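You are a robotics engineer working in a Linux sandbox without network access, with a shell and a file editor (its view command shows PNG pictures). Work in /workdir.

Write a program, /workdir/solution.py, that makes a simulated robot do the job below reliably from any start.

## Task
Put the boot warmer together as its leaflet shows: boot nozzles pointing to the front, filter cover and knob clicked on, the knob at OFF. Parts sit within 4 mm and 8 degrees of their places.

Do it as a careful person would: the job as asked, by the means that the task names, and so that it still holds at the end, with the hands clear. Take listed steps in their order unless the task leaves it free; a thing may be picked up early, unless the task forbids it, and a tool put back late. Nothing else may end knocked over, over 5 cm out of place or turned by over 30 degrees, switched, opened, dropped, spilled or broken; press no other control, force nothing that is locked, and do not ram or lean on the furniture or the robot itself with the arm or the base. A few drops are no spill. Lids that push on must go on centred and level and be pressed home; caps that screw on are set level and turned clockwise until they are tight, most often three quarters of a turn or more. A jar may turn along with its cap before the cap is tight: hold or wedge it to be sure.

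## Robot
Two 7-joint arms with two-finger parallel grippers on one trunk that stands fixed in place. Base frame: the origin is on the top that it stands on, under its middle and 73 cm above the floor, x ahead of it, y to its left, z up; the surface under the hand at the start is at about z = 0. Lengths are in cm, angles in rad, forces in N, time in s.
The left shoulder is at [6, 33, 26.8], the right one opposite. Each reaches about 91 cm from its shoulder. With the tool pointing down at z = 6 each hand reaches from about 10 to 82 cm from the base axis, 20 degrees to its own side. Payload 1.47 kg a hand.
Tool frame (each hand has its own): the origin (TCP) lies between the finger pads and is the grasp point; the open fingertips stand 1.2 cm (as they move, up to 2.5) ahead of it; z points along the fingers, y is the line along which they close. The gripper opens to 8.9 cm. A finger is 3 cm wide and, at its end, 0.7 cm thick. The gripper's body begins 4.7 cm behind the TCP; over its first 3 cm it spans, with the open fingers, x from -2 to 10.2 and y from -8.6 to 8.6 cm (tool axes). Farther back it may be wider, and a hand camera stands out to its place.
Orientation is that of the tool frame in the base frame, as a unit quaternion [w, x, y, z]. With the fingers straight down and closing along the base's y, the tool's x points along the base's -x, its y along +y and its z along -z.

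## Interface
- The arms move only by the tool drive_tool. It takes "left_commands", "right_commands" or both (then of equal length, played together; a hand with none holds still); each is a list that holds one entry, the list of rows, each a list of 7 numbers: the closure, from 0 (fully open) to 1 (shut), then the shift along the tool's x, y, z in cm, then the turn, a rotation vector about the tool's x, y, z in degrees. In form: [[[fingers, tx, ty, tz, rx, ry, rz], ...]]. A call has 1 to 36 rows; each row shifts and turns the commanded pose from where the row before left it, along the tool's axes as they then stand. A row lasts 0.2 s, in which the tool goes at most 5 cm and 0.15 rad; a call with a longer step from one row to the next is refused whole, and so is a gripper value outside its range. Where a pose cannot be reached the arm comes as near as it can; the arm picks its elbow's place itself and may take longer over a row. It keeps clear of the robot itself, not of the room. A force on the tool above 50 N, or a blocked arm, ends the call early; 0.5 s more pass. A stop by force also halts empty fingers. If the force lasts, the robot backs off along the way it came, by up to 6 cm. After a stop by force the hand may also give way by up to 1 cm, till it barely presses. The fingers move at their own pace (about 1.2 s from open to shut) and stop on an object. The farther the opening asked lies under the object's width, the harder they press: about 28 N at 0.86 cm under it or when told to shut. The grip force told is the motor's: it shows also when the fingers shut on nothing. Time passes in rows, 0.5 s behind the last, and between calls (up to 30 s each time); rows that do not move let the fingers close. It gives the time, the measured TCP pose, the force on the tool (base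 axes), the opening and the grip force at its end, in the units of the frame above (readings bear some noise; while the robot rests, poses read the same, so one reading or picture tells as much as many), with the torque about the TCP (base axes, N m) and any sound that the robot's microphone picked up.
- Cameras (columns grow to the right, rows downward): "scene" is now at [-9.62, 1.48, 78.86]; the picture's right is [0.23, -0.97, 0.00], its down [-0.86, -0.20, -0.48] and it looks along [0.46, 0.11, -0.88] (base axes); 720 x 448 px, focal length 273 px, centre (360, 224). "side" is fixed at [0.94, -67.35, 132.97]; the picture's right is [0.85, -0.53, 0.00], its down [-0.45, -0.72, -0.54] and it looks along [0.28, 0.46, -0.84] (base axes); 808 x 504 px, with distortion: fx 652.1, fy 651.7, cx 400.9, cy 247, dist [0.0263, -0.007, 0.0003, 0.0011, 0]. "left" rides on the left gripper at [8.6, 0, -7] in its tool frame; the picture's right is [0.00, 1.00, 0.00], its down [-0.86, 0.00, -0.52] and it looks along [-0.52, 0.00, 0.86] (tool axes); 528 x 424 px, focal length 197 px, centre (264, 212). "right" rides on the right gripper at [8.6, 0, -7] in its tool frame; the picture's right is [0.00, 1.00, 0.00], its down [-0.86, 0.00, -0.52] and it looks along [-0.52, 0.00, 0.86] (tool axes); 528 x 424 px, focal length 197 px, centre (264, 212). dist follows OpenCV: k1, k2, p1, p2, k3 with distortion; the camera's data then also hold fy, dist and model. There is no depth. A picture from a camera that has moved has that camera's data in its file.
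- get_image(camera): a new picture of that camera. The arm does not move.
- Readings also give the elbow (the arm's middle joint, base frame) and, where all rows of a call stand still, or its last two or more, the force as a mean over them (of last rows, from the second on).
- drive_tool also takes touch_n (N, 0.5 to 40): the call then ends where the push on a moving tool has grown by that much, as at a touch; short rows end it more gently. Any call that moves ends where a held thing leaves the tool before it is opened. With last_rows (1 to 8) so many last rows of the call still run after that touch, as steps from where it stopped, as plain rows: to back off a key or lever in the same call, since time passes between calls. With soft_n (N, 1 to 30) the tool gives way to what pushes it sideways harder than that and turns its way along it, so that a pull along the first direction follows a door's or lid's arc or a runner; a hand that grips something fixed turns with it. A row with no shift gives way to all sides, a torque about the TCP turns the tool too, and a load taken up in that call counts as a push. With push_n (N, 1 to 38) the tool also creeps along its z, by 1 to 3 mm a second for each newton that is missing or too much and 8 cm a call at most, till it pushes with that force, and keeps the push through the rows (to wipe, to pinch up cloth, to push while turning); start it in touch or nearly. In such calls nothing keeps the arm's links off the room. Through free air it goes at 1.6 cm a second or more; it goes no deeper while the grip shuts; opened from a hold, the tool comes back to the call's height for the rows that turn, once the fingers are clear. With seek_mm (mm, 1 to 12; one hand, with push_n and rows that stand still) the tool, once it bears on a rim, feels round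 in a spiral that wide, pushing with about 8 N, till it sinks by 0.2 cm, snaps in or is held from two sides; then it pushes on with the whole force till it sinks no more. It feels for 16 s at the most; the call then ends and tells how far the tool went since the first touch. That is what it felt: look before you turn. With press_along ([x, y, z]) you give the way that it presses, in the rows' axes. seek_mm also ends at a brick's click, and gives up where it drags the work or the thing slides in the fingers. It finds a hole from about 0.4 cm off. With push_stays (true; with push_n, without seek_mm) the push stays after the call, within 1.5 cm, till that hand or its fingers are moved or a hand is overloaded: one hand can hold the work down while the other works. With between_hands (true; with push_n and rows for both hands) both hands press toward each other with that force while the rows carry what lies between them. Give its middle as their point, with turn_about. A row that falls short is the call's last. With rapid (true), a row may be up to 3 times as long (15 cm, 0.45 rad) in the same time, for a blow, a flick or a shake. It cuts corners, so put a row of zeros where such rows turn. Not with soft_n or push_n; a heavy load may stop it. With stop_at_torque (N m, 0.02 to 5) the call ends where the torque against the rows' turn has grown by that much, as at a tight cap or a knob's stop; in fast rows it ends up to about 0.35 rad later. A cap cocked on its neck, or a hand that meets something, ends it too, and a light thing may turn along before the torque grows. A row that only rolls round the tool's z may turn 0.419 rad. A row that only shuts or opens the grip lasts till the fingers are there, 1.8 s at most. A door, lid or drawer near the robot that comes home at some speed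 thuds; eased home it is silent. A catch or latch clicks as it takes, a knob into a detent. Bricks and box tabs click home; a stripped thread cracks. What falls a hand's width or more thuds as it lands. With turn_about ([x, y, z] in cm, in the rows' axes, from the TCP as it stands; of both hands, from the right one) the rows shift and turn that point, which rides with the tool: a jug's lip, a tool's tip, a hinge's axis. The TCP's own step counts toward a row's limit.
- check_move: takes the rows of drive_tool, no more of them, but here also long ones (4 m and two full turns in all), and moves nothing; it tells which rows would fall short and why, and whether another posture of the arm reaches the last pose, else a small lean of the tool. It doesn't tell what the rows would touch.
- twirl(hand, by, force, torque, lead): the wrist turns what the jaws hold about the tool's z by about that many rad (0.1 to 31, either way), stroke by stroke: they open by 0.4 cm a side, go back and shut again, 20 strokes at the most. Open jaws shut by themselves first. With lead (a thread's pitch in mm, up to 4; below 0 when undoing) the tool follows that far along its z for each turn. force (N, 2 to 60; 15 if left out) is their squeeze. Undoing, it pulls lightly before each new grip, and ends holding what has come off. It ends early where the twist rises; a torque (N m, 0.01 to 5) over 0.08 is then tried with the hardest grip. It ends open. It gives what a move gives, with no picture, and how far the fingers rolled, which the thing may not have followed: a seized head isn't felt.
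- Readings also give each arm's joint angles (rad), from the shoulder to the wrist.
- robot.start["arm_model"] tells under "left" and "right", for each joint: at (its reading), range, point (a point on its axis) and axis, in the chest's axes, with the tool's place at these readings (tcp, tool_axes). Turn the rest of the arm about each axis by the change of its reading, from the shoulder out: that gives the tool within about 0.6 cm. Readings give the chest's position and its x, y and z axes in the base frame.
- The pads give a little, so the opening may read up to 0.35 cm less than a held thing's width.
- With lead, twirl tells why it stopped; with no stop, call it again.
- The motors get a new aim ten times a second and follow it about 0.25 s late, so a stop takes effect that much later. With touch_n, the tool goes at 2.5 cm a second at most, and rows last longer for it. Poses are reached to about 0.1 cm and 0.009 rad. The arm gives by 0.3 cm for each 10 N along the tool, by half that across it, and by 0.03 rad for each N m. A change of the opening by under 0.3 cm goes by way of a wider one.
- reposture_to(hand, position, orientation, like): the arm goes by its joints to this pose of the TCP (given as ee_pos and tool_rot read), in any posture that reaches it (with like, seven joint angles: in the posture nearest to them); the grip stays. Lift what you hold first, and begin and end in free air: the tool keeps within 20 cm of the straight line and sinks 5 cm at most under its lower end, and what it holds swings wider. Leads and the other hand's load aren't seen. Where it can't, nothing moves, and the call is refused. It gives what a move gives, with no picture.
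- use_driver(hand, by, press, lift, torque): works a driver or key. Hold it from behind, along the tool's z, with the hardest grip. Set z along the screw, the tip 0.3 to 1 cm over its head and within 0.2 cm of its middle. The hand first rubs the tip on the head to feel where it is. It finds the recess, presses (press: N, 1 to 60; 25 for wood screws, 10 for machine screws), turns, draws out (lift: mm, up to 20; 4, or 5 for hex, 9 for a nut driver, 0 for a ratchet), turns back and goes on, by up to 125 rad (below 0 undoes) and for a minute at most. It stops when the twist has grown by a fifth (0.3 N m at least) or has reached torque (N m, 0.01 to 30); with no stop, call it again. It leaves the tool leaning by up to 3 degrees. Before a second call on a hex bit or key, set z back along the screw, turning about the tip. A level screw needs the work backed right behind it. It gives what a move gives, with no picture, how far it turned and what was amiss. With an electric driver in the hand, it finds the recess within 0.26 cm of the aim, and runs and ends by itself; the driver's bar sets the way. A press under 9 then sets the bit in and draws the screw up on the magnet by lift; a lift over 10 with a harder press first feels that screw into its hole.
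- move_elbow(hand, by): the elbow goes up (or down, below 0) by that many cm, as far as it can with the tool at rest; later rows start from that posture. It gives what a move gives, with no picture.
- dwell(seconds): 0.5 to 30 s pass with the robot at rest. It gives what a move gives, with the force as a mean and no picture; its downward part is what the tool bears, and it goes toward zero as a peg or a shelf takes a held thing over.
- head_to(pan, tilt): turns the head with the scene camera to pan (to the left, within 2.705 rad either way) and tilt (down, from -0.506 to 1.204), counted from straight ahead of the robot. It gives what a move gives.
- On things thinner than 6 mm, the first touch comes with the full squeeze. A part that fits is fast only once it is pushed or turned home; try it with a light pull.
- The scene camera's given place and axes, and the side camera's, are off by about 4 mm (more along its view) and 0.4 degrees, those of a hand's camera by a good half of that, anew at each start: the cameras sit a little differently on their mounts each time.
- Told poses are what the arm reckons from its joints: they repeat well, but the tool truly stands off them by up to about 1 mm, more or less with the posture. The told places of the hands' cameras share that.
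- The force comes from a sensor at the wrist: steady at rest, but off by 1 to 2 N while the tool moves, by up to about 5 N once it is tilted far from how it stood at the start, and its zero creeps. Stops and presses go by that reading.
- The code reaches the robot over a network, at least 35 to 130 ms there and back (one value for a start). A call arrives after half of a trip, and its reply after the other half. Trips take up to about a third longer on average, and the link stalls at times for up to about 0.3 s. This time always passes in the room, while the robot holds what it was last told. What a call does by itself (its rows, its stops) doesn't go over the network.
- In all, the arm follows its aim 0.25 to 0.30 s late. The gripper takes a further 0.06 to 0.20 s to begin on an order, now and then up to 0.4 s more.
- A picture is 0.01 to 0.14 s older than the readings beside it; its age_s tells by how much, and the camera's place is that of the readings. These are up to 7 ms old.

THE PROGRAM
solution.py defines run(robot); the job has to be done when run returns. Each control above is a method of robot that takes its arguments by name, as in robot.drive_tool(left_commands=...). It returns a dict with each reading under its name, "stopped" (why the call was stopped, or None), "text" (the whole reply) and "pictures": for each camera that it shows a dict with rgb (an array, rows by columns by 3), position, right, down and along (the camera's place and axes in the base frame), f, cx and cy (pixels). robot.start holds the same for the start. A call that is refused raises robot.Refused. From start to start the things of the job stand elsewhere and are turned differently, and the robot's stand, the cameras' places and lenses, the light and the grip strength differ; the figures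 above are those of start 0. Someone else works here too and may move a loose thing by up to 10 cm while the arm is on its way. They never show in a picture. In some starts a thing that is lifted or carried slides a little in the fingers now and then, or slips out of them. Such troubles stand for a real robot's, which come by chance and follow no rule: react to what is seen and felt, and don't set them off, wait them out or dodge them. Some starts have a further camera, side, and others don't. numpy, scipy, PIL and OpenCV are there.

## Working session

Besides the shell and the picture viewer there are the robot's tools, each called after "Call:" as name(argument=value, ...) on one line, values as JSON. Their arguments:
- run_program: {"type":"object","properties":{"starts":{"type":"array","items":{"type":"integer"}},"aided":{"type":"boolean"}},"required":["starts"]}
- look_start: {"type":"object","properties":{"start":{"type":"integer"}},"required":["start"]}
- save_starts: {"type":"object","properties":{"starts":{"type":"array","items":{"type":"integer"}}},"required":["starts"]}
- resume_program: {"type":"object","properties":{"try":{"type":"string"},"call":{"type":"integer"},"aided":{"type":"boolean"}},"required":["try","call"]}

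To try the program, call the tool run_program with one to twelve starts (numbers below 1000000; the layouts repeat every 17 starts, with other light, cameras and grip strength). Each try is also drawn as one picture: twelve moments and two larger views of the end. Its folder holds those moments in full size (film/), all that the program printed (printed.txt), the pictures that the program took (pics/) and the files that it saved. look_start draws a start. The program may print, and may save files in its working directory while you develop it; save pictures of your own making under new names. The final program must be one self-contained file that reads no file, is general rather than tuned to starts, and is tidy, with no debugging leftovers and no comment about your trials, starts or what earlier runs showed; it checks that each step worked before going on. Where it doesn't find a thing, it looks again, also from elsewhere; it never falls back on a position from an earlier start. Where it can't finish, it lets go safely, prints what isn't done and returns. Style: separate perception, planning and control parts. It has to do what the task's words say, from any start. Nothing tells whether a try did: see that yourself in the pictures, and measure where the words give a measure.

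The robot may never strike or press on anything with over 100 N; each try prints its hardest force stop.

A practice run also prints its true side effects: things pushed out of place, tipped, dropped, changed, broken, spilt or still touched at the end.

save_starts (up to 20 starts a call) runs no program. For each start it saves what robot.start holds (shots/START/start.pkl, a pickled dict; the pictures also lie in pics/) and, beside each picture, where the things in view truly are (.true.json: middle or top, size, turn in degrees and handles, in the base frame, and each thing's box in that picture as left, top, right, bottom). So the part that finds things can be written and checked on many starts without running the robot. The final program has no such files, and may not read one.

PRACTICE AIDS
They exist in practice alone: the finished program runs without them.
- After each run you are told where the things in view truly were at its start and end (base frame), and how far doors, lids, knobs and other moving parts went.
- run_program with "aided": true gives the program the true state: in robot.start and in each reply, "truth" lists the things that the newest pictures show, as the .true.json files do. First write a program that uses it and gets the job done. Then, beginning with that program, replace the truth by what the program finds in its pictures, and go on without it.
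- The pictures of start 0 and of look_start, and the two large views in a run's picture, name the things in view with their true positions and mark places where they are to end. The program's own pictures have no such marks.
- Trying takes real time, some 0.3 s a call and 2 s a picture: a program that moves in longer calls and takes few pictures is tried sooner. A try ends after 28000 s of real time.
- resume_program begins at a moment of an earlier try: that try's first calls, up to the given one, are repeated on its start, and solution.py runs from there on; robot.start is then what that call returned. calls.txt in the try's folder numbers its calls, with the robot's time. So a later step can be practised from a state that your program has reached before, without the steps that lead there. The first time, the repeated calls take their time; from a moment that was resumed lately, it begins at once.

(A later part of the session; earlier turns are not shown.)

```bash
cd /workdir && cat src/s50_task.py
```

```text
# ======================================================================================
# The job
# ======================================================================================

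# Until the room has been seen, the hands keep above this.
UNSEEN = COLUMNS + MAST + Boxes.spanning((5, 100, -120, 120, -5, 13), (58, 100, -120, 120, 0, 28))
TRIES = 12  # looks, transfers and setbacks allowed for one place


class Job:
    """Looks, plans and acts, one part after the other. One hand is busy at a time while the other is parked."""

    def __init__(self, robot):
        self.hands = {side: Hand(robot, side) for side in HANDS}
        self.cameras = {side: Camera() for side in HANDS}
        self.planner = Planner({side: hand.arm for side, hand in self.hands.items()})
        self.busy, self.scene = "right", None
        self.held = None  # the transfer whose part is in the hand
        self.way_back = None  # where the hand came from, while its fingers are at a part

    @property
    def hand(self):
        return self.hands[self.busy]

    @property
    def idle(self):
        return other_side(self.busy)

    @property
    def open_places(self):
        return [place for place in PLACES if not self.scene or place not in self.scene.fitted]

    # ---- Moving ----

    def arm_boxes(self, side):
        hand = self.hands[side]
        return hand.arm.boxes(hand.joints) + hand_boxes(hand.gap).at(hand.pose)

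    def load(self, side):
        """What a hand holds, in its own frame."""
        return self.held.load if self.held and self.held.side == side else Boxes()

    def go(self, target, near=None):
        """Takes the busy hand to a pose, in a posture near the given one or else in the easiest."""
        hand, scene = self.hand, self.scene
        q, reached = hand.arm.solve(target[None]) if near is None else hand.arm.follow(target[None], near)
        usable = np.isfinite(reached[0]) if near is None else reached[0]
        obstacles = scene.ground + scene.wall + scene.solids() if scene else UNSEEN
        other_arm = self.arm_boxes(self.idle) + self.load(self.idle).at(self.hands[self.idle].pose)
        mover = Mover(hand.arm, obstacles, other_arm, hand.gap, self.load(self.busy))
        legs = mover.any_route(hand.joints, self.planner.parked[self.busy], q[0]) if usable else None
        if legs is None:
            raise NoWay(f"the {self.busy} hand finds no way")
        hand.travel(legs, target)

    def park(self):
        if separation(self.hand.pose, PARKING[self.busy])[0] > 2:
            self.go(PARKING[self.busy])

    def switch_to(self, side):
        if side != self.busy:
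            self.park()
            self.busy = side

    @contextlib.contextmanager
    def other_hand(self):
        """Lets the idle hand act while the busy one stays where it is."""
        self.busy = self.idle
        try:
            yield
        finally:
            self.busy = self.idle

    # ---- Looking ----

    def view(self):
        hand = self.hand
        own = hand.arm.boxes(hand.joints)[5:] + hand_boxes(hand.gap)[:12].grown(0.1).at(hand.pose)
        return View(hand.picture(), self.cameras[self.busy], hand.pose, own + self.arm_boxes(self.idle))

    def side_views(self, transfer):
        """A picture of the hovering part by the other hand, if that can get there."""
        poses, views = self.planner.side_viewpoints(self.scene, transfer, self.arm_boxes(self.busy)), []
        with self.other_hand():
            for T in poses:
                with contextlib.suppress(NoWay):
                    self.go(T)
                    views.append(self.view())
                    break
            self.park()
        return views

    def views_from(self, side, poses):
        """Pictures from those of the poses that the hand gets to."""
        self.switch_to(side)
        views = []
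        for T in poses:
            with contextlib.suppress(NoWay):
                self.go(T)
                views.append(self.view())
        return views

    def views_around(self, point, count=3):
        sides = [self.busy] if self.held else [self.busy, self.idle]
        tour = self.planner.viewpoints(self.scene, point, sides, self.load(self.busy), count)
        return self.views_from(*tour) or [self.view()]

    def near_views(self, side, offset=0.0):
        sign = 1 if side == "left" else -1
        targets = [np.array([25, sign * (y + offset), 0]) for y in (54, 32, 10)]
        return self.views_from(side, [viewpoint(target, 44, 0, 76, 18) for target in targets])

    def far_views(self, side, base, offset=0.0):
        sign = 1 if side == "left" else -1
        targets = [np.array([52, base[1, 3] + sign * (y + offset), 0]) for y in (10, 30, 50)]
        return self.views_from(side, [viewpoint(target, 43, 0, 77, 19) for target in targets])

    def base_views(self, side, base):
        sign = 1 if side == "left" else -1
        top = apply(base, BASE_TOP * Z)
        return self.views_from(side, [viewpoint(top, 27, sign * azimuth, 70) for azimuth in (-130, -50, 20, 90)])

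    def survey(self):
        """Finds the base, sets the cameras by it, and maps the table."""
        for offset in (0, 8, -8):
            views = []
            for side in HANDS:
                views += self.near_views(side, offset)
                learn_table_colour(self.cameras[side], views)
            base = find_base(views)
            if base.quality > SURE:
                break
        else:
            raise Stuck("the base isn't found")
        far, bases = [], []
        for side in HANDS[::-1]:
            close = self.base_views(side, base.pose)
            bases.append(calibrate(self.cameras[side], close, base.pose))
            if bases[-1].quality < 1.4 * SURE:
                raise Setback(f"the {side} camera's views don't agree on the base")
            far += self.far_views(side, base.pose)
            views += close
        views += far
        if separation(bases[0].pose, bases[1].pose)[0] > 0.6:
            raise Setback("the cameras don't agree on the base")
        base = between(bases[0].pose, bases[1].pose, 0.5)
        board = find_board(views, base).pose
        self.scene = Scene(base, board, find_leaflet(far, board)[0], find_table(views, board))
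        self.scene.clutter = find_clutter(views, self.scene)
        self.search(views, *self.whole_table())
        self.scene.clutter = Boxes()
        self.scene.clutter = find_clutter(views, self.scene)

    def whole_table(self):
        x, y, _ = self.scene.base[:3, 3]
        return (x - 32, y - 70, 0.3), (x + 40, y + 66, 13)

    def search(self, views, low, high):
        for thorough in (False, False, True):
            wanted = self.scene.unaccounted()
            if wanted and views:
                find_parts(views, self.scene, wanted, low, (*high[:2], high[2] + 7 * thorough), thorough)

    def search_table(self, offset):
        views = [view for side in (self.busy, self.idle)
                 for view in self.near_views(side, offset) + self.far_views(side, self.scene.base, offset)]
        self.recheck(views, missing_from(views, self.scene, self.scene.loose))
        self.search(views, *self.whole_table())

    def recheck(self, views, things):
        """Measures loose things anew, and forgets those that are gone."""
        for thing in things:
            found = polish(thing.kind, thing.pose, views, self.scene, thing)
            thing.pose, thing.inspected = found.pose, True
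            if found.quality < SURE:
                self.scene.loose.remove(thing)

    def inspect(self, point):
        """Looks at a spot from several sides and brings the scene up to date there."""
        views = self.views_around(point)
        self.track_base(views)
        near = [thing for thing in self.scene.loose if np.linalg.norm((thing.middle - point)[:2]) < 16]
        self.recheck(views, [thing for thing in near if in_sight(thing, views, self.scene.solids(thing))])
        self.search(views, (*point[:2] - 22, 0.3), (*point[:2] + 22, 13))

    def track_base(self, views, load=Boxes()):
        """Follows the base if the views show enough of it, and looks for it anew if it isn't where it was."""
        found = follow_base(views, self.scene, load)
        if found.points < 150:
            return
        if found.quality < SURE:
            views = self.views_around(apply(self.scene.base, (BASE_TOP + 4) * Z))
            found = follow_base(views, self.scene)
        if found.quality < SURE:
            found = follow_base(views, replace(self.scene, base=find_base(views).pose))
        if found.quality < SURE:
            raise Setback("the base isn't where it was", self.scene.base[:3, 3])
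        self.scene.base = found.pose

    def confirm(self, thing, views):
        """Brings a thing's pose up to date, unless it has been moved."""
        T = confirmed(thing, views, self.scene)
        if T is None:
            raise Setback(f"the {thing.kind.name} isn't as it was", thing.middle)
        thing.pose = T

    def misfit(self, place, views):
        """How far a fitted part is from its place, as a share of what is allowed, or None if it is hidden."""
        scene = self.scene
        found = fit_standing(place.kind, scene.base @ scene.fitted[place], views, scene.assembly(place).grown(-0.05))
        if found.points < 25:
            return None
        if found.quality < FAIR:
            return np.inf
        seen = inverse(scene.base) @ found.pose
        errors = [separation(place.pose @ S, seen, place.kind.shape.middle) for S in place.turns]
        return min(max(distance / 0.4, angle / 8) for distance, angle in errors)

    def verify(self, place, misfit):
        """Takes a closer look at a part that may not be in its place."""
        if misfit is None or misfit > 0.55:
            middle = apply(self.scene.base @ place.pose, place.kind.shape.middle)
            views = self.views_around(middle)
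            self.track_base(views)
            if (self.misfit(place, views) or 0) > (0.65 if place.kind is KNOB else 0.9):
                self.scene.unfit(place)
                raise Setback(f"the {place.name} isn't in its place", middle)

    def look_over(self):
        """Checks all parts that show on the finished warmer."""
        views = self.views_around(apply(self.scene.base, 14 * Z), 4)
        self.track_base(views)
        for place in PLACES:
            self.verify(place, self.misfit(place, views) or 0)

    # ---- Handling ----

    def reach_for(self, transfer):
        """Brings the fingertips just short of a part, checking on the way that things lie as they did."""
        self.switch_to(transfer.side)
        hand, thing, scene = self.hand, transfer.thing, self.scene
        hand.open_to(0 if transfer.drags else opening_for(transfer.width))
        self.go(transfer.pick @ shift(z=-STAND_OFF), transfer.at_pick)
        first = self.view()
        self.confirm(thing, [first])
        neighbours = [t for t in scene.loose if t is not thing and np.linalg.norm(t.middle - thing.middle) < 20]
        moved = missing_from([first], scene, neighbours)
        if moved:
            raise Setback(f"the {moved[0].kind.name} isn't as it was", moved[0].middle)
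        self.way_back = hand.pose
        if hand.slide(transfer.pick @ shift(z=-transfer.clear_of_part)):
            raise Setback(f"something is in the way of the {thing.kind.name}", thing.middle)
        last = self.view()
        found = fit_loose(thing.kind, thing.pose, [last], scene, thing)
        if found.points > 20 and found.quality < LIKELY:
            raise Setback(f"the {thing.kind.name} isn't as it was", thing.middle)
        self.confirm(thing, [first, last])

    def pick(self, transfer):
        self.reach_for(transfer)
        hand, thing = self.hand, transfer.thing
        hand.slide(transfer.pick @ shift(z=-transfer.clear_of_part), transfer.pick, stride=0.4, touch_n=6)
        if separation(hand.pose, transfer.pick)[0] > 0.4:
            raise Setback(f"the fingers met something by the {thing.kind.name}", thing.middle)
        hand.grip()
        if not hand.holds(transfer.width):
            raise Setback(f"the grip on the {thing.kind.name} failed", thing.middle)
        self.scene.loose.remove(thing)
        self.held, self.way_back = transfer, None
        if hand.slide(shift(z=LIFT) @ transfer.pick, stride=1.5) or transfer.backs_out and hand.slide(transfer.lifted):
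            raise Setback(f"the {thing.kind.name} didn't come up", thing.middle)

    def drag(self, transfer):
        self.reach_for(transfer)
        hand, thing = self.hand, transfer.thing
        offset = transfer.goal[:3, 3] - thing.pose[:3, 3]
        hand.slide(shift(z=1.0) @ transfer.pick, stride=1.0)
        if not hand.lower(shift(z=-1.2) @ transfer.pick, 2):
            raise Setback(f"the fingers missed the {thing.kind.name}", thing.middle)
        hand.drag(shift(*offset[:2]) @ hand.pose)
        hand.slide(hand.pose @ shift(z=-STAND_OFF), stride=2.0)
        thing.pose, self.way_back = transfer.goal, None
        self.inspect(thing.middle)

    def goal_seen(self, transfer, views, load):
        """Where the part has to go, by what the views show of the base or the tube that takes it."""
        scene, place = self.scene, transfer.place
        self.track_base(views, load)
        goal = scene.base @ place.pose
        if place.below:
            tube = place.below.kind
            blockers = scene.assembly(place.below) + load
            found = fit_standing(tube, scene.base @ scene.fitted[place.below], views, blockers)
            if found.quality > FAIR:
                mouth = apply(found.pose, tube.shape.vertices[:, 2].max() * Z)
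                goal = shift(*mouth[:2], goal[2, 3]) @ turn(Z, heading(tube.nearest_twin(found.pose, goal)[:3, 0]))
        return max((goal @ S for S in place.turns), key=lambda T: np.sum(T[:3, :3] * transfer.goal[:3, :3]))

    def check_hold(self):
        if not self.hand.holds(self.held.width):
            raise Setback(f"the {self.held.thing.kind.name} slipped out")

    def measure(self, transfer, views):
        """Brings a transfer up to date: how the part lies in the fingers, and where it has to go."""
        self.check_hold()
        tool = views[0].tool
        found = fit_held(transfer.thing.kind, tool @ inverse(transfer.grasp), views, self.scene.solids())
        if found.quality > FAIR:
            transfer.grasp = inverse(found.pose) @ tool
        if transfer.place:
            transfer.goal = self.goal_seen(transfer, views, transfer.load.at(tool))

    def aim(self, transfer, in_doubt=False):
        """Brings the part over its goal. The other hand looks too if the hand's own camera may be misled."""
        planned = transfer.grasp
        for _ in range(4):
            self.go(transfer.hover, transfer.at_goal)
            view = self.view()
            self.measure(transfer, [view])
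            distance, angle = separation(self.hand.pose, transfer.hover)
            if distance < 0.4 and angle < 3:
                break
        slanted = transfer.release[2, 2] > -0.8
        if in_doubt or slanted or separation(planned, transfer.grasp)[1] > 4:
            self.go(transfer.hover, transfer.at_goal)
            self.measure(transfer, [self.view(), *self.side_views(transfer)])
        if self.hand.is_off(transfer.hover, 0.6):
            self.go(transfer.hover, transfer.at_goal)

    def insert(self, transfer):
        """Lowers the part into its place and pushes it home.

        Gives the height by which it seems to fall short, or None if it didn't go in and has been lifted again.
        """
        hand, place, home = self.hand, transfer.place, transfer.release
        catches = hand.catches

        def height():
            self.check_hold()
            return 0 if hand.catches > catches else hand.pose[2, 3] - home[2, 3]

        hand.slide(shift(z=place.slide + 0.7) @ home, stride=0.5, touch_n=5)
        hand.lower(shift(z=-0.6) @ home, 5)
        self.check_hold()
        hand.lower(shift(z=-0.9) @ home, 10)
        if height() > place.rim:
            hand.seek()
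            if height() < place.slide - 0.5:
                hand.lower(shift(z=-0.9) @ home, 10)
        unclicked = place.clicks and hand.catches == catches
        if (unclicked or height() > 0.2) and height() < max(place.rim, 0.6):
            hand.lower(shift(z=-1.2) @ home, 18)
            if place.clicks and hand.catches == catches and hand.resists_pull():
                hand.catches += 1
                hand.lower(shift(z=-0.9) @ home, 10)
        if hand.catches > catches if place.clicks else height() < min(place.rim, 0.9):
            return height()
        hand.slide(shift(z=HOVER + place.slide - height()) @ hand.pose, stride=1.5)
        return None

    def release(self):
        """Opens the fingers and draws them back."""
        hand = self.hand
        hand.open_to(opening_for(self.held.width))
        self.held = None
        hand.slide(hand.pose @ shift(z=-STAND_OFF), stride=2.0)

    def set_down(self, transfer):
        self.aim(transfer)
        self.hand.slide(shift(z=0.8) @ transfer.release, stride=0.5, touch_n=4)
        self.hand.lower(shift(z=-0.8) @ transfer.release, 3)
        self.release()
        thing = Thing(transfer.thing.kind, transfer.goal)
        self.scene.loose.append(thing)
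        self.confirm(thing, [self.view()])

    def fit(self, transfer):
        place, scene = transfer.place, self.scene
        for attempt in range(3):
            self.aim(transfer, in_doubt=attempt > 0)
            shortfall = self.insert(transfer)
            if shortfall is not None:
                break
        else:
            raise Setback(f"the {place.name} doesn't go in", transfer.goal[:3, 3])
        self.release()
        scene.fitted[place] = inverse(scene.base) @ transfer.goal
        views = [self.view()]
        self.track_base(views)
        self.verify(place, self.misfit(place, views) if shortfall < 0.3 else None)
        self.planner.mishaps.clear()

    def carry_out(self, transfer):
        """Does a transfer. If that fails other than by a slip, the planner is told where."""
        try:
            if transfer.drags:
                self.drag(transfer)
            elif transfer.place:
                self.pick(transfer)
                self.fit(transfer)
            else:
                self.pick(transfer)
                self.set_down(transfer)
        except Setback:
            if transfer.thing in self.scene.loose:
                self.planner.mishaps.append((transfer.side, transfer.pick))
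            elif not self.held or self.hand.holds(transfer.width):
                self.planner.mishaps.append((transfer.side, transfer.release))
            raise

    def check_catches(self):
        """A catch that has been heard to pop has to be clicked in again."""
        clicked = [place for place in self.scene.fitted if place.clicks]
        if sum(hand.catches for hand in self.hands.values()) < len(clicked):
            for place in clicked:
                self.scene.unfit(place)
            raise Setback("a catch has come undone", apply(self.scene.base, BASE_TOP * Z))

    def empty_hand(self):
        """Sets down what the hand holds, and gets the fingers clear."""
        hand, held = self.hand, self.held
        if held and hand.holds(held.width):
            self.held = self.planner.put_aside(self.scene, held, hand.joints) or held
            if self.held is held:
                raise Stuck(f"there is no room to set the {held.thing.kind.name} down")
            self.set_down(self.held)
        elif held or self.way_back is not None:
            if held or hand.closure == 1.0 and hand.gap > 0.3:
                hand.open_to(opening_for(hand.gap))
            clear = shift(z=LIFT) @ hand.pose if held else self.way_back
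            self.held = self.way_back = None
            hand.slide(clear, stride=2.0)

    # ---- The steps ----

    def recover(self, setback):
        """Empties the hand and looks at where the trouble was."""
        where = self.hand.pose[:3, 3] * [1, 1, 0] if setback.where is None else setback.where
        if self.scene:
            with self.other_hand(), contextlib.suppress(NoWay):
                self.park()
            self.empty_hand()
            self.inspect(where)
            if self.scene.unaccounted():
                self.search_table(0)

    def advance(self, place, attempt):
        """Does the next thing toward filling a place."""
        things = [thing for thing in self.scene.loose if thing.kind is place.kind]
        if not things:
            self.search_table(6 * (attempt % 3 - 1))
            return
        transfer = self.planner.next_transfer(self.scene, place, self.busy)
        if transfer:
            things = [transfer.thing] if transfer.thing.pose[2, 2] < 0.998 else []
        doubtful = next((thing for thing in things if not thing.inspected), None)
        if doubtful:
            doubtful.inspected = True
            self.inspect(doubtful.middle)
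        elif not transfer:
            raise Stuck(f"there is no way to take the {place.kind.name}")
        else:
            self.carry_out(transfer)
        self.check_catches()

    def assemble(self):
        tries, setback = Counter(), None
        while True:
            due = self.open_places[0].name if self.open_places else "last look"
            tries[due] += 1
            if tries[due] > TRIES:
                raise Stuck(f"the {due} fails again and again")
            try:
                if setback:
                    print(f"Setback: {setback}.")
                    self.recover(setback)
                    setback = None
                if not self.scene:
                    self.survey()
                if not self.open_places:
                    return self.look_over()
                self.advance(self.open_places[0], tries[due])
            except Setback as trouble:
                setback = trouble
            except (ValueError, IndexError) as error:
                setback = Setback(f"the pictures gave nothing to work with ({error})")

    def withdraw(self):
        """Lets go of anything that is still held, on whatever lies under it at worst, and parks the hand."""
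        for _ in range(2):
            with contextlib.suppress(Setback, Stuck):
                self.empty_hand()
        if self.held:
            self.hand.slide(shift(z=-self.hand.pose[2, 3]) @ self.hand.pose, stride=0.5, touch_n=4)
            self.release()
        with contextlib.suppress(Setback):
            self.park()
        with self.other_hand(), contextlib.suppress(Setback):
            self.park()


def run(robot):
    job = Job(robot)
    try:
        job.assemble()
        print("The boot warmer is put together.")
    except Stuck as trouble:
        undone = ", ".join(place.name for place in job.open_places) or "the last look"
        print(f"Stopped because {trouble}. Not done: {undone}.")
    job.withdraw()
```

```bash
cd /workdir && cat dev/debug.py; grep -n "" runs/018_start66/log.txt | cut -c1-190 | sed -n 1,140p
```

```text
# ---- development logging (not part of the final file) ----
import pickle as _pk, time as _tm, traceback as _tb
np.set_printoptions(precision=2, suppress=True, linewidth=200)
_LOG = open('log.txt', 'w'); _S = dict(n=0, truth=[], job=None, calls=0)
def _log(*a):
    print(*a, file=_LOG, flush=True)
def _slant(T): return round(float(np.degrees(np.arccos(np.clip(-T[2, 2], -1, 1)))))
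def _terr(kind, T):
    c = apply(T, kind.shape.middle); tr = [t for t in _S['truth'] if t['name'] == kind.name]
    if not tr: return ''
    t = min(tr, key=lambda t: np.linalg.norm(t['centre'] - c))
    return f"err {c - t['centre']} yaw {heading(T[:3, 0]):.0f}/{t['yaw'] + 90:.0f} tilt {np.degrees(np.arccos(np.clip(T[2, 2], -1, 1))):.1f}/{t['tilt']}"
class _Robot:
    def __init__(self, robot): self._r = robot; self.start = robot.start; self.Refused = robot.Refused
    def __getattr__(self, name):
        f = getattr(self._r, name)
        def call(**k):
            try: r = f(**k)
            except self.Refused as e: _log(f"    REFUSED {name} {str(e)[:200]} {k if name == 'reposture_to' else ''}"); raise
            _S['calls'] += 1
            if name == 'get_image':
                _S['truth'] = r.get('truth', [])
                if r.get('heard'): _log('    PICTURE HEARD', r['heard'])
            else:
                side = 'left' if 'left_commands' in k or k.get('hand') == 'left' else 'right'
                opts = ' '.join(f'{a}={b}' for a, b in k.items() if a in ('touch_n', 'push_n', 'seek_mm'))
                extra = ' '.join(str(b) for a, b in r.items() if 'went' in a or 'heard' in a)
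                stop = r['stopped'] or ''
                stop = 'TOUCH' if 'changed by as much' in stop else 'SANK' if 'it sank' in stop else stop[:150]
                if name == 'reposture_to' and np.abs(np.array(r[side + '_joint angles']) - k['like']).max() > 0.2: _log(f"    repos {side[0]} like {np.array(k['like'])} got {np.array(r[side + '_joint angles'])}")
                if opts or stop or extra:
                    _log(f"    #{_S['calls']} t{r['time']:.0f} {side[0]} {opts} {np.array(r[side + '_ee_pos'])} F {np.array(r[side + '_wrist_force'])} gap {r[side + '_finger_gap']} {extra} {stop}")
                known = ('time', 'left', 'right', 'chest', 'head', 'stopped', 'truth', 'heard', 'the left tool went', 'the right tool went')
                odd = [l for l in r['text'].split('\n') if l.strip() and not l.startswith(known)]
                if odd: _log('      text:', odd[:4])
            return r
        return call
def _wrap(owner, name, after=None, before=None):
    f = getattr(owner, name) if owner else globals()[name]
    def g(*a, **k):
        if before: before(*a, **k)
        t = _tm.time()
        try: r = f(*a, **k)
        except (ValueError, IndexError): _S['tb'] = _tb.format_exc(); raise
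        if after: after(r, _tm.time() - t, *a, **k)
        return r
    if owner: setattr(owner, name, g)
    else: globals()[name] = g
def _state(scene):
    return scene and dict(base=scene.base, board=scene.board, leaflet=scene.leaflet, table=(scene.table.poses, scene.table.halves), clutter=(scene.clutter.poses, scene.clutter.halves),
                loose=[(t.kind.name, t.pose) for t in scene.loose], fitted=[(p.name, t) for p, t in scene.fitted.items()])
def _saveview(v, dt, job):
    v.n = _S['n']; _S['n'] += 1
    _pk.dump(dict(png=cv2.imencode('.png', v.rgb[:, :, ::-1])[1], told=v.told, focal=v.focal, centre=v.centre, tool=v.tool, robot=(v.robot.poses, v.robot.halves), side=job.busy, cam=(v.camera.correction, v.camera.table),
                  truth=_S['truth'], scene=_state(job.scene), joints=job.hand.joints, gap=job.hand.gap, held=job.held and job.held.side == job.busy and (job.held.thing.kind.name, job.held.grasp)), open(f'v{v.n:03d}.pkl', 'wb'))
_wrap(Job, 'view', _saveview)
def _vs(views): return 'v' + ','.join(str(getattr(v, 'n', '?')) for v in views[:4])
def _plan(t, dt, P, scene, place, busy):
    _log(f"PLAN {place.name} #{_S['calls']} {dt:.0f}s:", t and f"{'' if t.place else 'DRAG ' if t.drags else 'DETOUR '}{t.side} {t.thing.kind.name} {t.thing.middle.round(1)} cost {t.cost:.1f} w {t.width} slant {_slant(t.pick)}/{_slant(t.goal @ t.grasp)} pt {apply(t.grasp, (0, 0, fingertip(t.width) - 0.6)).round(1)} goal {t.goal[:3, 3].round(1)} back {t.backs_out}")
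_wrap(Planner, 'next_transfer', _plan)
_wrap(None, 'polish', lambda r, dt, kind, T, views, *a: _log(f"  polish {kind.name} {_vs(views)} at {apply(r.pose, kind.shape.middle).round(1)} q {r.quality:.2f} n {r.points:.0f} moved {np.round(separation(r.pose, T, kind.shape.middle), 2)}", _terr(kind, r.pose) if len(views) < 5 else ''))
_wrap(None, 'fit_held', lambda r, dt, kind, T, v, b: _log(f"  held {kind.name} {_vs(v)} q {r.quality:.2f} n {r.points:.0f} in tool {v[0].tool[:3, :3].T @ twist_between(T, r.pose, kind.shape.middle)[:3]} {np.degrees(v[0].tool[:3, :3].T @ twist_between(T, r.pose)[3:]).round(1)}", _terr(kind, r.pose)))
_wrap(None, 'fit_standing', lambda r, dt, kind, T, views, b: _log(f"  standing {kind.name} {_vs(views)} q {r.quality:.2f} n {r.points:.0f} moved {twist_between(T, r.pose, kind.shape.middle)[:3]} {np.degrees(twist_between(T, r.pose)[3:]).round(1)}", _terr(kind, r.pose)))
_wrap(None, 'follow_base', lambda r, dt, views, scene, *a: _log(f"  base {_vs(views)} q {r.quality:.2f} n {r.points:.0f} at {r.pose[:3, 3]} {heading(r.pose[:3, 0]):.2f}", [t['centre'] for t in _S['truth'] if t['name'] == 'boot warmer base']))
_wrap(None, 'find_parts', lambda r, dt, views, scene, wanted, low, high, thorough=False: _log(f"  find_parts {_vs(views)} {dt:.0f}s thorough {thorough} wanted {len(wanted)} left {[k.name for k in r]}"))
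_wrap(None, 'missing_from', lambda r, dt, views, scene, things: r and _log(f"  missing {_vs(views)} {[(t.kind.name, t.middle.round(1)) for t in r]}"))
_wrap(Job, 'misfit', lambda r, dt, job, place, views: _log(f"  misfit {place.name} {r and round(r, 2)}"))
_wrap(Job, 'insert', lambda r, dt, job, t: _log(f"  inserted {r}"), lambda job, t: _log(f"  insert: home {(t.goal @ t.grasp)[:3, 3]}"))
_wrap(Hand, 'resists_pull', lambda r, dt, h: _log(f"  pull {r}"))
_wrap(Hand, 'grip', lambda r, dt, h: _log(f"  grip gap {h.gap} F {h.force}"))
def _rec(job, s):
    _log(f"RECOVER #{_S['calls']} {s} {s.where}")
    if s.__context__ is not None or 'nothing to work' in str(s): _log(_S.get('tb'))
    if 'get through' in str(s): _log('    at', job.hand.joints, job.hand.pose[:3, 3], 'route', _S['legs'][0], [(l.posture, l.by_joints) for l in _S['legs'][1]], _S['legs'][2][:3, 3])
_wrap(Job, 'recover', None, _rec)
_wrap(None, 'calibrate', lambda r, *a: _log(f"  calibrated q {r.quality:.2f} {r.pose[:3, 3]}"))
_wrap(Job, 'inspect', None, lambda job, p: _log(f"INSPECT {p}"))
def _drift(r, dt, h, legs, target):
    if abs(h.joints[2]) > 0.35: _log(f"    drift {h.name[0]} {h.joints} planned {legs[-1].posture}")
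_wrap(Hand, 'travel', _drift, lambda h, legs, target: _S.update(legs=(h.joints, legs, target)))
_wrap(Job, 'look_over', None, lambda job: _log('LOOK OVER'))
for _n in ('advance', 'survey'): _wrap(Job, _n)
def _anyroute(r, dt, m, start, haven, goal):
    if r is None or dt > 4: _log(f"    ROUTE {r and len(r)} {dt:.0f}s from {start} to {goal} room {m.room(np.array([start, goal]))}")
_wrap(Mover, 'any_route', _anyroute)
_run = run
def run(robot):
    t = _tm.time()
    try: _run(_Robot(robot))
    except Exception: print(_tb.format_exc())
    print(f"[{_S['n']} views, {_tm.time() - t:.0f}s, cpu {_tm.process_time():.0f}s]")
1:  calibrated q 0.79 [34.42 -8.03  1.17]
2:  calibrated q 0.87 [34.41 -7.99  1.2 ]
3:  polish filter cover v0,1,2,3 at [27.4 15.1  2.3] q 0.70 n 490 moved [0.06 2.16] 
4:  polish boot nozzle v0,1,2,3 at [ 37.9 -47.1   4.7] q 0.61 n 465 moved [0.09 0.28] 
5:  polish boot nozzle v0,1,2,3 at [37.9 31.   4.7] q 0.59 n 492 moved [0.05 0.43] 
6:  polish drip trough v0,1,2,3 at [ 26.6 -35.3   2.4] q 0.36 n 1233 moved [0.13 6.85] 
7:  polish boot tube v0,1,2,3 at [34.9 39.7  5.4] q 0.51 n 529 moved [0.09 0.94] 
8:  polish glove paddle v0,1,2,3 at [63.6 16.1  1.3] q 0.50 n 303 moved [0.08 0.99] 
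9:  polish boot tube v0,1,2,3 at [ 18.4 -43.8   5.4] q 0.50 n 489 moved [0.01 0.46] 
10:  polish glove tube v0,1,2,3 at [ 16.3 -27.    1.5] q 0.55 n 344 moved [0.16 1.02] 
11:  polish glove tube v0,1,2,3 at [17.2 20.   4.8] q 0.51 n 385 moved [0.16 5.19] 
12:  polish air filter v0,1,2,3 at [27.4 26.6  3.7] q 0.48 n 390 moved [0.09 1.01] 
13:  polish timer knob v0,1,2,3 at [ 29.4 -49.4   2.2] q 0.54 n 219 moved [  0.05 128.69] 
14:  polish glove paddle v0,1,2,3 at [ 47.2 -38.5   6. ] q 0.43 n 367 moved [0.1  1.39] 
15:  polish boot tube v0,1,2,3 at [ 35.1 -55.6   5.4] q 0.45 n 427 moved [0.13 6.15] 
16:  polish boot tube v0,1,2,3 at [49.5 -6.8  6.6] q 0.50 n 912 moved [0.22 6.35] 
17:  find_parts v0,1,2,3 192s thorough False wanted 14 left []
18:PLAN air filter #48 9s: right air filter [27.4 26.6  3.7] cost 1.8 w 1.4 slant 0/0 pt [0.  0.  4.6] goal [33.9 -3.8  4.7] back False
19:  polish air filter v20 at [27.3 26.5  3.7] q 0.66 n 52 moved [0.04 0.37] err [-0.06  0.03  0.  ] yaw -0/0 tilt 0.0/0
20:  polish air filter v20,21 at [27.3 26.5  3.7] q 0.72 n 129 moved [0.02 0.09] err [-0.06  0.05  0.  ] yaw -0/0 tilt 0.1/0
21:    #57 t114 r touch_n=6 [27.37 26.49  7.75] F [0.1 0.3 0.3] gap 2.75  
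22:  grip gap 1.39 F [0.3 0.4 0.2]
23:  held air filter v22 q 0.69 n 53 in tool [ 0.07 -0.01  0.08] [-0.3 -0.7 -0.5] err [-0.01  0.06  0.04] yaw 1/0 tilt 0.9/0
24:  base v22 q 0.80 n 430 at [34.4  -8.    1.19] 0.11 [[34.4, -8.0, 5.3]]
25:  insert: home [33.93 -3.91 11.36]
26:    #65 t124 r touch_n=5 [33.98 -3.93 15.99] F [0.6 0.  0.4] gap 1.39  
27:    #66 t129 r touch_n=5 [33.94 -3.86 11.54] F [-0.4  0.3  0.9] gap 1.39  TOUCH
28:    #67 t131 r touch_n=10 [33.96 -3.78 11.49] F [0.5 0.7 1.4] gap 1.39  TOUCH
29:  inserted 0.13277859333457087
30:  base v23 q 0.79 n 399 at [34.43 -8.01  1.2 ] 0.04 [[34.4, -8.0, 5.3]]
31:  standing air filter v23 q 0.66 n 45 moved [-0.01 -0.02  0.  ] [-0.3 -0.  -0. ] err [ 0.02 -0.03 -0.05] yaw 0/-1 tilt 0.4/0
32:  misfit air filter 0.06
33:PLAN filter cover #70 2s: right filter cover [27.4 15.1  2.3] cost 0.9 w 3.0 slant 0/0 pt [0.  0.  1.2] goal [33.9 -3.8  8.2] back False
34:  polish filter cover v24 at [27.4 15.   2.3] q 0.73 n 142 moved [0.11 0.47] err [-0.05 -0.04 -0.  ] yaw 0/0 tilt 0.0/0
35:  polish filter cover v24,25 at [27.3 15.   2.3] q 0.77 n 344 moved [0.02 0.42] err [-0.05 -0.02  0.  ] yaw -0/0 tilt 0.1/0
36:    #77 t144 r touch_n=6 [27.35 15.01  4.39] F [0.3 0.  0.5] gap 4.39  
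37:  grip gap 2.99 F [0.2 0.3 1. ]
38:  held filter cover v26 q 0.84 n 211 in tool [ 0.05 -0.04  0.02] [-0.6  0.   0.1] err [-0.07  0.01  0.14] yaw -0/0 tilt 0.6/0
39:  base v26 q 0.78 n 421 at [34.39 -7.99  1.22] 0.10 [[34.4, -8.0, 5.3]]
40:  insert: home [33.94 -3.82 11.3 ]
41:    #85 t156 r touch_n=5 [33.99 -3.81 13.51] F [0.1 0.2 0.5] gap 2.99  
42:    #86 t159 r touch_n=5 [33.93 -3.8  11.41] F [ 0.8  1.4 -1.9] gap 2.99 snap TOUCH
43:    #87 t160 r touch_n=10 [33.93 -3.8  11.41] F [-0.9  0.3  0.5] gap 2.99  TOUCH
44:  inserted 0
45:  base v27 q 0.76 n 377 at [34.44 -8.02  1.23] 0.10 [[34.4, -8.0, 5.3]]
46:  standing filter cover v27 q 0.78 n 141 moved [-0.02 -0.05  0.  ] [-0.5  0.   0.3] err [ 0.01 -0.06  0.03] yaw 0/0 tilt 0.6/0
47:  misfit filter cover 0.12
48:PLAN knob #90 1s: right timer knob [ 29.4 -49.4   2.2] cost 1.6 w 3.1 slant 0/0 pt [0.  0.  1.1] goal [ 33.9 -13.2   8.2] back False
49:  polish timer knob v28 at [ 29.5 -49.3   2.2] q 0.50 n 36 moved [0.08 1.19] err [-0.01 -0.03 -0.05] yaw -121/241 tilt 0.0/0
50:  polish timer knob v28,29 at [ 29.5 -49.3   2.1] q 0.56 n 104 moved [0.01 0.95] err [-0.01 -0.04 -0.05] yaw -120/241 tilt 0.0/0
51:    #98 t175 r touch_n=6 [ 29.49 -49.34   4.14] F [0.2 0.6 0.5] gap 4.39  
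52:  grip gap 3.03 F [0.1 0.4 0.8]
53:  held timer knob v30 q 0.50 n 66 in tool [ 0.08 -0.06  0.  ] [-0.2 -3.1 -1.1] err [-0.1   0.06 -0.01] yaw 1/0 tilt 3.2/0
54:  base v30 q 0.84 n 390 at [34.38 -7.97  1.23] 0.10 [[34.4, -8.0, 5.3]]
55:  held timer knob v31 q 0.50 n 66 in tool [-0.03  0.02 -0.  ] [-0.4 -0.2 -0. ] err [-0.04 -0.    0.05] yaw 0/-1 tilt 0.4/3
56:  base v31 q 0.80 n 396 at [34.42 -8.    1.23] 0.08 [[34.4, -8.0, 5.3]]
57:  insert: home [ 34.06 -13.3   11.15]
58:    #108 t188 r touch_n=5 [ 34.01 -13.36  12.9 ] F [0.  0.  0.6] gap 3.03  
59:    #109 t190 r touch_n=5 [ 34.04 -13.29  11.15] F [-0.6  0.2 -0.1] gap 2.99 snap TOUCH
60:    #110 t192 r touch_n=10 [ 34.04 -13.29  11.12] F [-0.5 -0.5  0.9] gap 2.99  TOUCH
61:  inserted 0
62:  base v32 q 0.79 n 458 at [34.42 -8.02  1.2 ] 0.12 [[34.4, -8.0, 5.3]]
63:  standing timer knob v32 q 0.52 n 35 moved [-0.04 -0.01  0.  ] [-0.2  0.  -3.4] err [-0.01 -0.01 -0.04] yaw -3/-3 tilt 0.3/0
64:  misfit knob 0.43
65:PLAN drip trough #113 1s: right drip trough [ 26.6 -35.3   2.4] cost 4.4 w 4.4 slant 15/15 pt [ 0.  -1.   2.3] goal [27.6 -8.   7.2] back False
66:  polish drip trough v33 at [ 26.6 -35.3   2.4] q 0.61 n 326 moved [0.04 0.38] err [-0.09 -0.02 -0.  ] yaw 0/0 tilt 0.1/0
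67:  polish drip trough v33,34 at [ 26.6 -35.3   2.4] q 0.68 n 764 moved [0.04 0.22] err [-0.06 -0.05  0.01] yaw 0/0 tilt 0.3/0
68:    #120 t208 r touch_n=6 [ 26.63 -36.8    5.23] F [-0.4  0.5  0.8] gap 5.81  
69:  grip gap 4.39 F [-0.3  0.6  0.8]
70:  held drip trough v35 q 0.61 n 473 in tool [-0.03 -0.1  -0.  ] [0.7 0.5 0.4] err [0.01 0.04 0.03] yaw -180/180 tilt 0.7/1
71:  base v35 q 0.77 n 256 at [34.37 -7.99  1.24] 0.02 [[34.4, -8.0, 5.3]]
72:  insert: home [27.62 -6.48 11.22]
73:    #129 t221 r touch_n=5 [27.64 -6.54 12.94] F [ 0.5 -0.1 -0.4] gap 4.39  
74:    #130 t223 r touch_n=5 [27.68 -6.44 12.2 ] F [ 0.7 -0.3  0.4] gap 4.39  TOUCH
75:    #131 t224 r touch_n=10 [27.68 -6.45 12.16] F [ 0.8  0.  -0.2] gap 4.39  TOUCH
76:    #132 t239 r push_n=10 seek_mm=4 [27.26 -7.36 11.08] F [ 1.3  3.4 11.1] gap 4.39 [-0.44, -0.94, -0.14] 
77:    #133 t240 r touch_n=10 [27.33 -7.32 11.08] F [0.  0.9 2.4] gap 4.39  TOUCH
78:  inserted -0.1397486636878149
79:  base v36 q 0.78 n 342 at [34.14 -8.83  1.22] -0.79 [[34.1, -8.8, 5.3]]
80:  standing drip trough v36 q 0.69 n 222 moved [-0.03 -0.07  0.  ] [0.1 0.1 0.5] err [-0.    0.01  0.02] yaw 180/180 tilt 0.0/0
81:  misfit drip trough 0.19
82:PLAN left lower boot tube #136 12s: right boot tube [49.5 -6.8  6.6] cost 0.4 w 4.2 slant 0/0 pt [0.  0.  8.4] goal [40.8 -3.7  6. ] back False
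83:  polish boot tube v37 at [49.5 -6.8  6.6] q 0.57 n 150 moved [0.08 0.21] err [-0.05 -0.    0.  ] yaw -7/173 tilt 0.0/0
84:  polish boot tube v37,38 at [49.4 -6.8  6.6] q 0.61 n 347 moved [0.02 0.06] err [-0.06 -0.   -0.01] yaw -7/173 tilt 0.0/0
85:    #142 t260 r touch_n=6 [49.4  -6.76 11.37] F [0.2 0.1 0.7] gap 5.61  
86:  grip gap 4.15 F [0.4 0.1 0.7]
87:  held boot tube v39 q 0.49 n 230 in tool [ 0.11 -0.03 -0.01] [-0.2 -0.  -0.4] err [-0.02  0.03  0.07] yaw -0/179 tilt 0.3/0
88:  base v39 q 0.66 n 347 at [34.1  -8.89  1.19] -0.78 [[34.1, -8.8, 5.3]]
89:  insert: home [40.66 -3.79 16.14]
90:    #150 t272 r touch_n=5 [40.61 -3.76 19.02] F [ 0.4 -0.1  0.5] gap 4.15  
91:    #151 t276 r touch_n=5 [40.67 -3.75 16.22] F [1.1 0.1 1.2] gap 4.15  TOUCH
92:    #152 t277 r touch_n=10 [40.69 -3.72 16.22] F [0.7 0.2 0.9] gap 4.15  TOUCH
93:  inserted 0.08165950788142595
94:  base v40 q 0.68 n 294 at [34.08 -8.9   1.18] -0.81 [[34.1, -8.8, 5.3]]
95:  standing boot tube v40 q 0.57 n 143 moved [0.03 0.01 0.  ] [ 0.  -0.3 -0.3] err [-0.02 -0.06 -0.03] yaw -1/179 tilt 0.4/0
96:  misfit left lower boot tube 0.07
97:PLAN right lower boot tube #155 17s: right boot tube [ 35.1 -55.6   5.4] cost 0.4 w 4.2 slant 0/0 pt [0.  0.  8.4] goal [ 40.6 -14.2   6. ] back False
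98:  polish boot tube v41 at [ 35.1 -55.5   5.4] q 0.48 n 150 moved [0.09 1.96] err [ 0.03 -0.03 -0.  ] yaw 12/-79 tilt 0.0/0
99:  polish boot tube v41,42 at [ 35.1 -55.5   5.4] q 0.56 n 349 moved [0.06 0.58] err [-0.01  0.03 -0.  ] yaw 12/-79 tilt 0.2/0
100:    #162 t299 r touch_n=6 [ 35.04 -55.52  10.23] F [0.4 0.5 0.8] gap 5.58  
101:  grip gap 4.15 F [0.1 0.9 1. ]
102:  held boot tube v43 q 0.51 n 213 in tool [0.   0.03 0.03] [-0.5  0.5  0.1] err [ 0.02 -0.02  0.14] yaw 89/-1 tilt 1.0/1
103:  base v43 q 0.56 n 267 at [34.07 -8.89  1.17] -0.88 [[34.1, -8.8, 5.3]]
104:  insert: home [ 40.62 -14.17  16.18]
105:    #170 t310 r touch_n=5 [ 40.6  -14.19  18.96] F [0.5 0.3 0.3] gap 4.15  
106:    #171 t314 r touch_n=5 [ 40.68 -14.14  16.26] F [0.6 0.7 1.6] gap 4.15  TOUCH
107:    #172 t315 r touch_n=10 [ 40.67 -14.12  16.26] F [0.6 0.7 1.5] gap 4.15  TOUCH
108:  inserted 0.08091690431896126
109:  base v44 q 0.62 n 243 at [34.05 -8.93  1.17] -0.93 [[34.1, -8.8, 5.3]]
110:  standing boot tube v44 q 0.59 n 142 moved [ 0.03 -0.01  0.  ] [-0.5 -0.3  0.1] err [-0.   -0.12 -0.02] yaw 89/-1 tilt 0.7/0
111:  misfit right lower boot tube 0.09
112:PLAN left upper boot tube #175 4s: left boot tube [34.9 39.7  5.4] cost 0.8 w 4.2 slant 0/0 pt [0.  0.  8.4] goal [40.7 -3.8 14.6] back False
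113:  polish boot tube v45 at [34.9 39.7  5.4] q 0.66 n 152 moved [0.09 0.49] err [-0.04 -0.02 -0.  ] yaw 5/95 tilt 0.1/0
114:  polish boot tube v45,46 at [34.9 39.7  5.4] q 0.69 n 350 moved [0.02 0.18] err [-0.05 -0.04  0.  ] yaw 5/95 tilt 0.1/0
115:    #183 t336 l touch_n=6 [34.83 39.72 10.22] F [-0.1  0.7 -0.3] gap 5.61  
116:  grip gap 4.15 F [-0.2  0.5 -0.2]
117:  held boot tube v47 q 0.60 n 244 in tool [ 0.14 -0.01 -0.14] [-0.  -0.6 -0.1] err [ 0.02 -0.12  0.15] yaw -91/-1 tilt 0.4/0
118:  base v47 q 0.74 n 157 at [34.14 -8.82  1.17] -0.97 [[34.1, -8.8, 5.3]]
119:  standing boot tube v47 q 0.59 n 58 moved [-0.02 -0.06  0.  ] [ 0.   0.1 -0.4] err [ 0.01 -0.07 -0.04] yaw -1/179 tilt 0.2/0
120:  held boot tube v48 q 0.60 n 245 in tool [0.04 0.06 0.05] [-0.1  0.1 -0.1] err [-0.08 -0.1   0.17] yaw -91/-1 tilt 0.4/0
121:  base v48 q 0.83 n 155 at [34.06 -8.83  1.18] -0.95 [[34.1, -8.8, 5.3]]
122:  standing boot tube v48 q 0.62 n 67 moved [ 0.01 -0.07  0.  ] [ 0.   0.1 -0.4] err [-0.05 -0.09 -0.03] yaw -1/179 tilt 0.1/0
123:  insert: home [40.8  -3.56 24.64]
124:    #192 t349 l touch_n=5 [40.77 -3.57 27.56] F [ 0.1  0.9 -0.7] gap 4.15  
125:    #193 t353 l touch_n=5 [40.81 -3.61 24.84] F [0.  1.  0.6] gap 4.15  TOUCH
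126:    #194 t354 l touch_n=10 [40.83 -3.63 24.83] F [-0.2  0.9  0.4] gap 4.15  TOUCH
127:  inserted 0.19222390704275938
128:  base v49 q 0.83 n 161 at [34.1  -8.82  1.17] -0.96 [[34.1, -8.8, 5.3]]
129:  standing boot tube v49 q 0.66 n 146 moved [ 0.05 -0.01  0.  ] [-0.4 -0.4 -0.3] err [ 0.04 -0.08 -0.03] yaw -92/-1 tilt 0.6/0
130:  misfit left upper boot tube 0.26
131:PLAN right upper boot tube #197 3s: right boot tube [ 18.4 -43.8   5.4] cost 1.5 w 4.2 slant 30/30 pt [0.  0.  8.4] goal [ 40.6 -14.1  14.6] back False
132:  polish boot tube v50 at [ 18.3 -43.7   5.4] q 0.52 n 144 moved [0.15 0.24] err [-0.06  0.04 -0.  ] yaw 30/211 tilt 0.1/0
133:  polish boot tube v50,51 at [ 18.4 -43.7   5.4] q 0.55 n 304 moved [0.02 0.23] err [-0.05  0.03 -0.  ] yaw 30/211 tilt 0.2/0
134:    #205 t373 r touch_n=6 [ 18.89 -44.46   9.93] F [-0.5  0.2  1.7] gap 5.58  
135:  grip gap 4.15 F [-0.6  0.2  1.8]
136:  held boot tube v52 q 0.70 n 194 in tool [-0.03  0.03 -0.  ] [-0.9  0.9  0.1] err [-0.01 -0.02 -0.03] yaw 89/269 tilt 1.4/0
137:  base v52 q 0.55 n 276 at [34.1  -8.93  1.16] -0.79 [[34.1, -8.8, 5.3]]
138:  standing boot tube v52 q 0.59 n 133 moved [ 0.01 -0.01  0.  ] [-0.4 -0.2 -0.2] err [ 0.03 -0.11 -0.03] yaw 89/-1 tilt 0.5/0
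139:  insert: home [ 41.59 -14.22  24.47]
140:    #213 t386 r touch_n=5 [ 41.58 -14.25  27.4 ] F [-0.2  0.2  2.2] gap 4.15  
```

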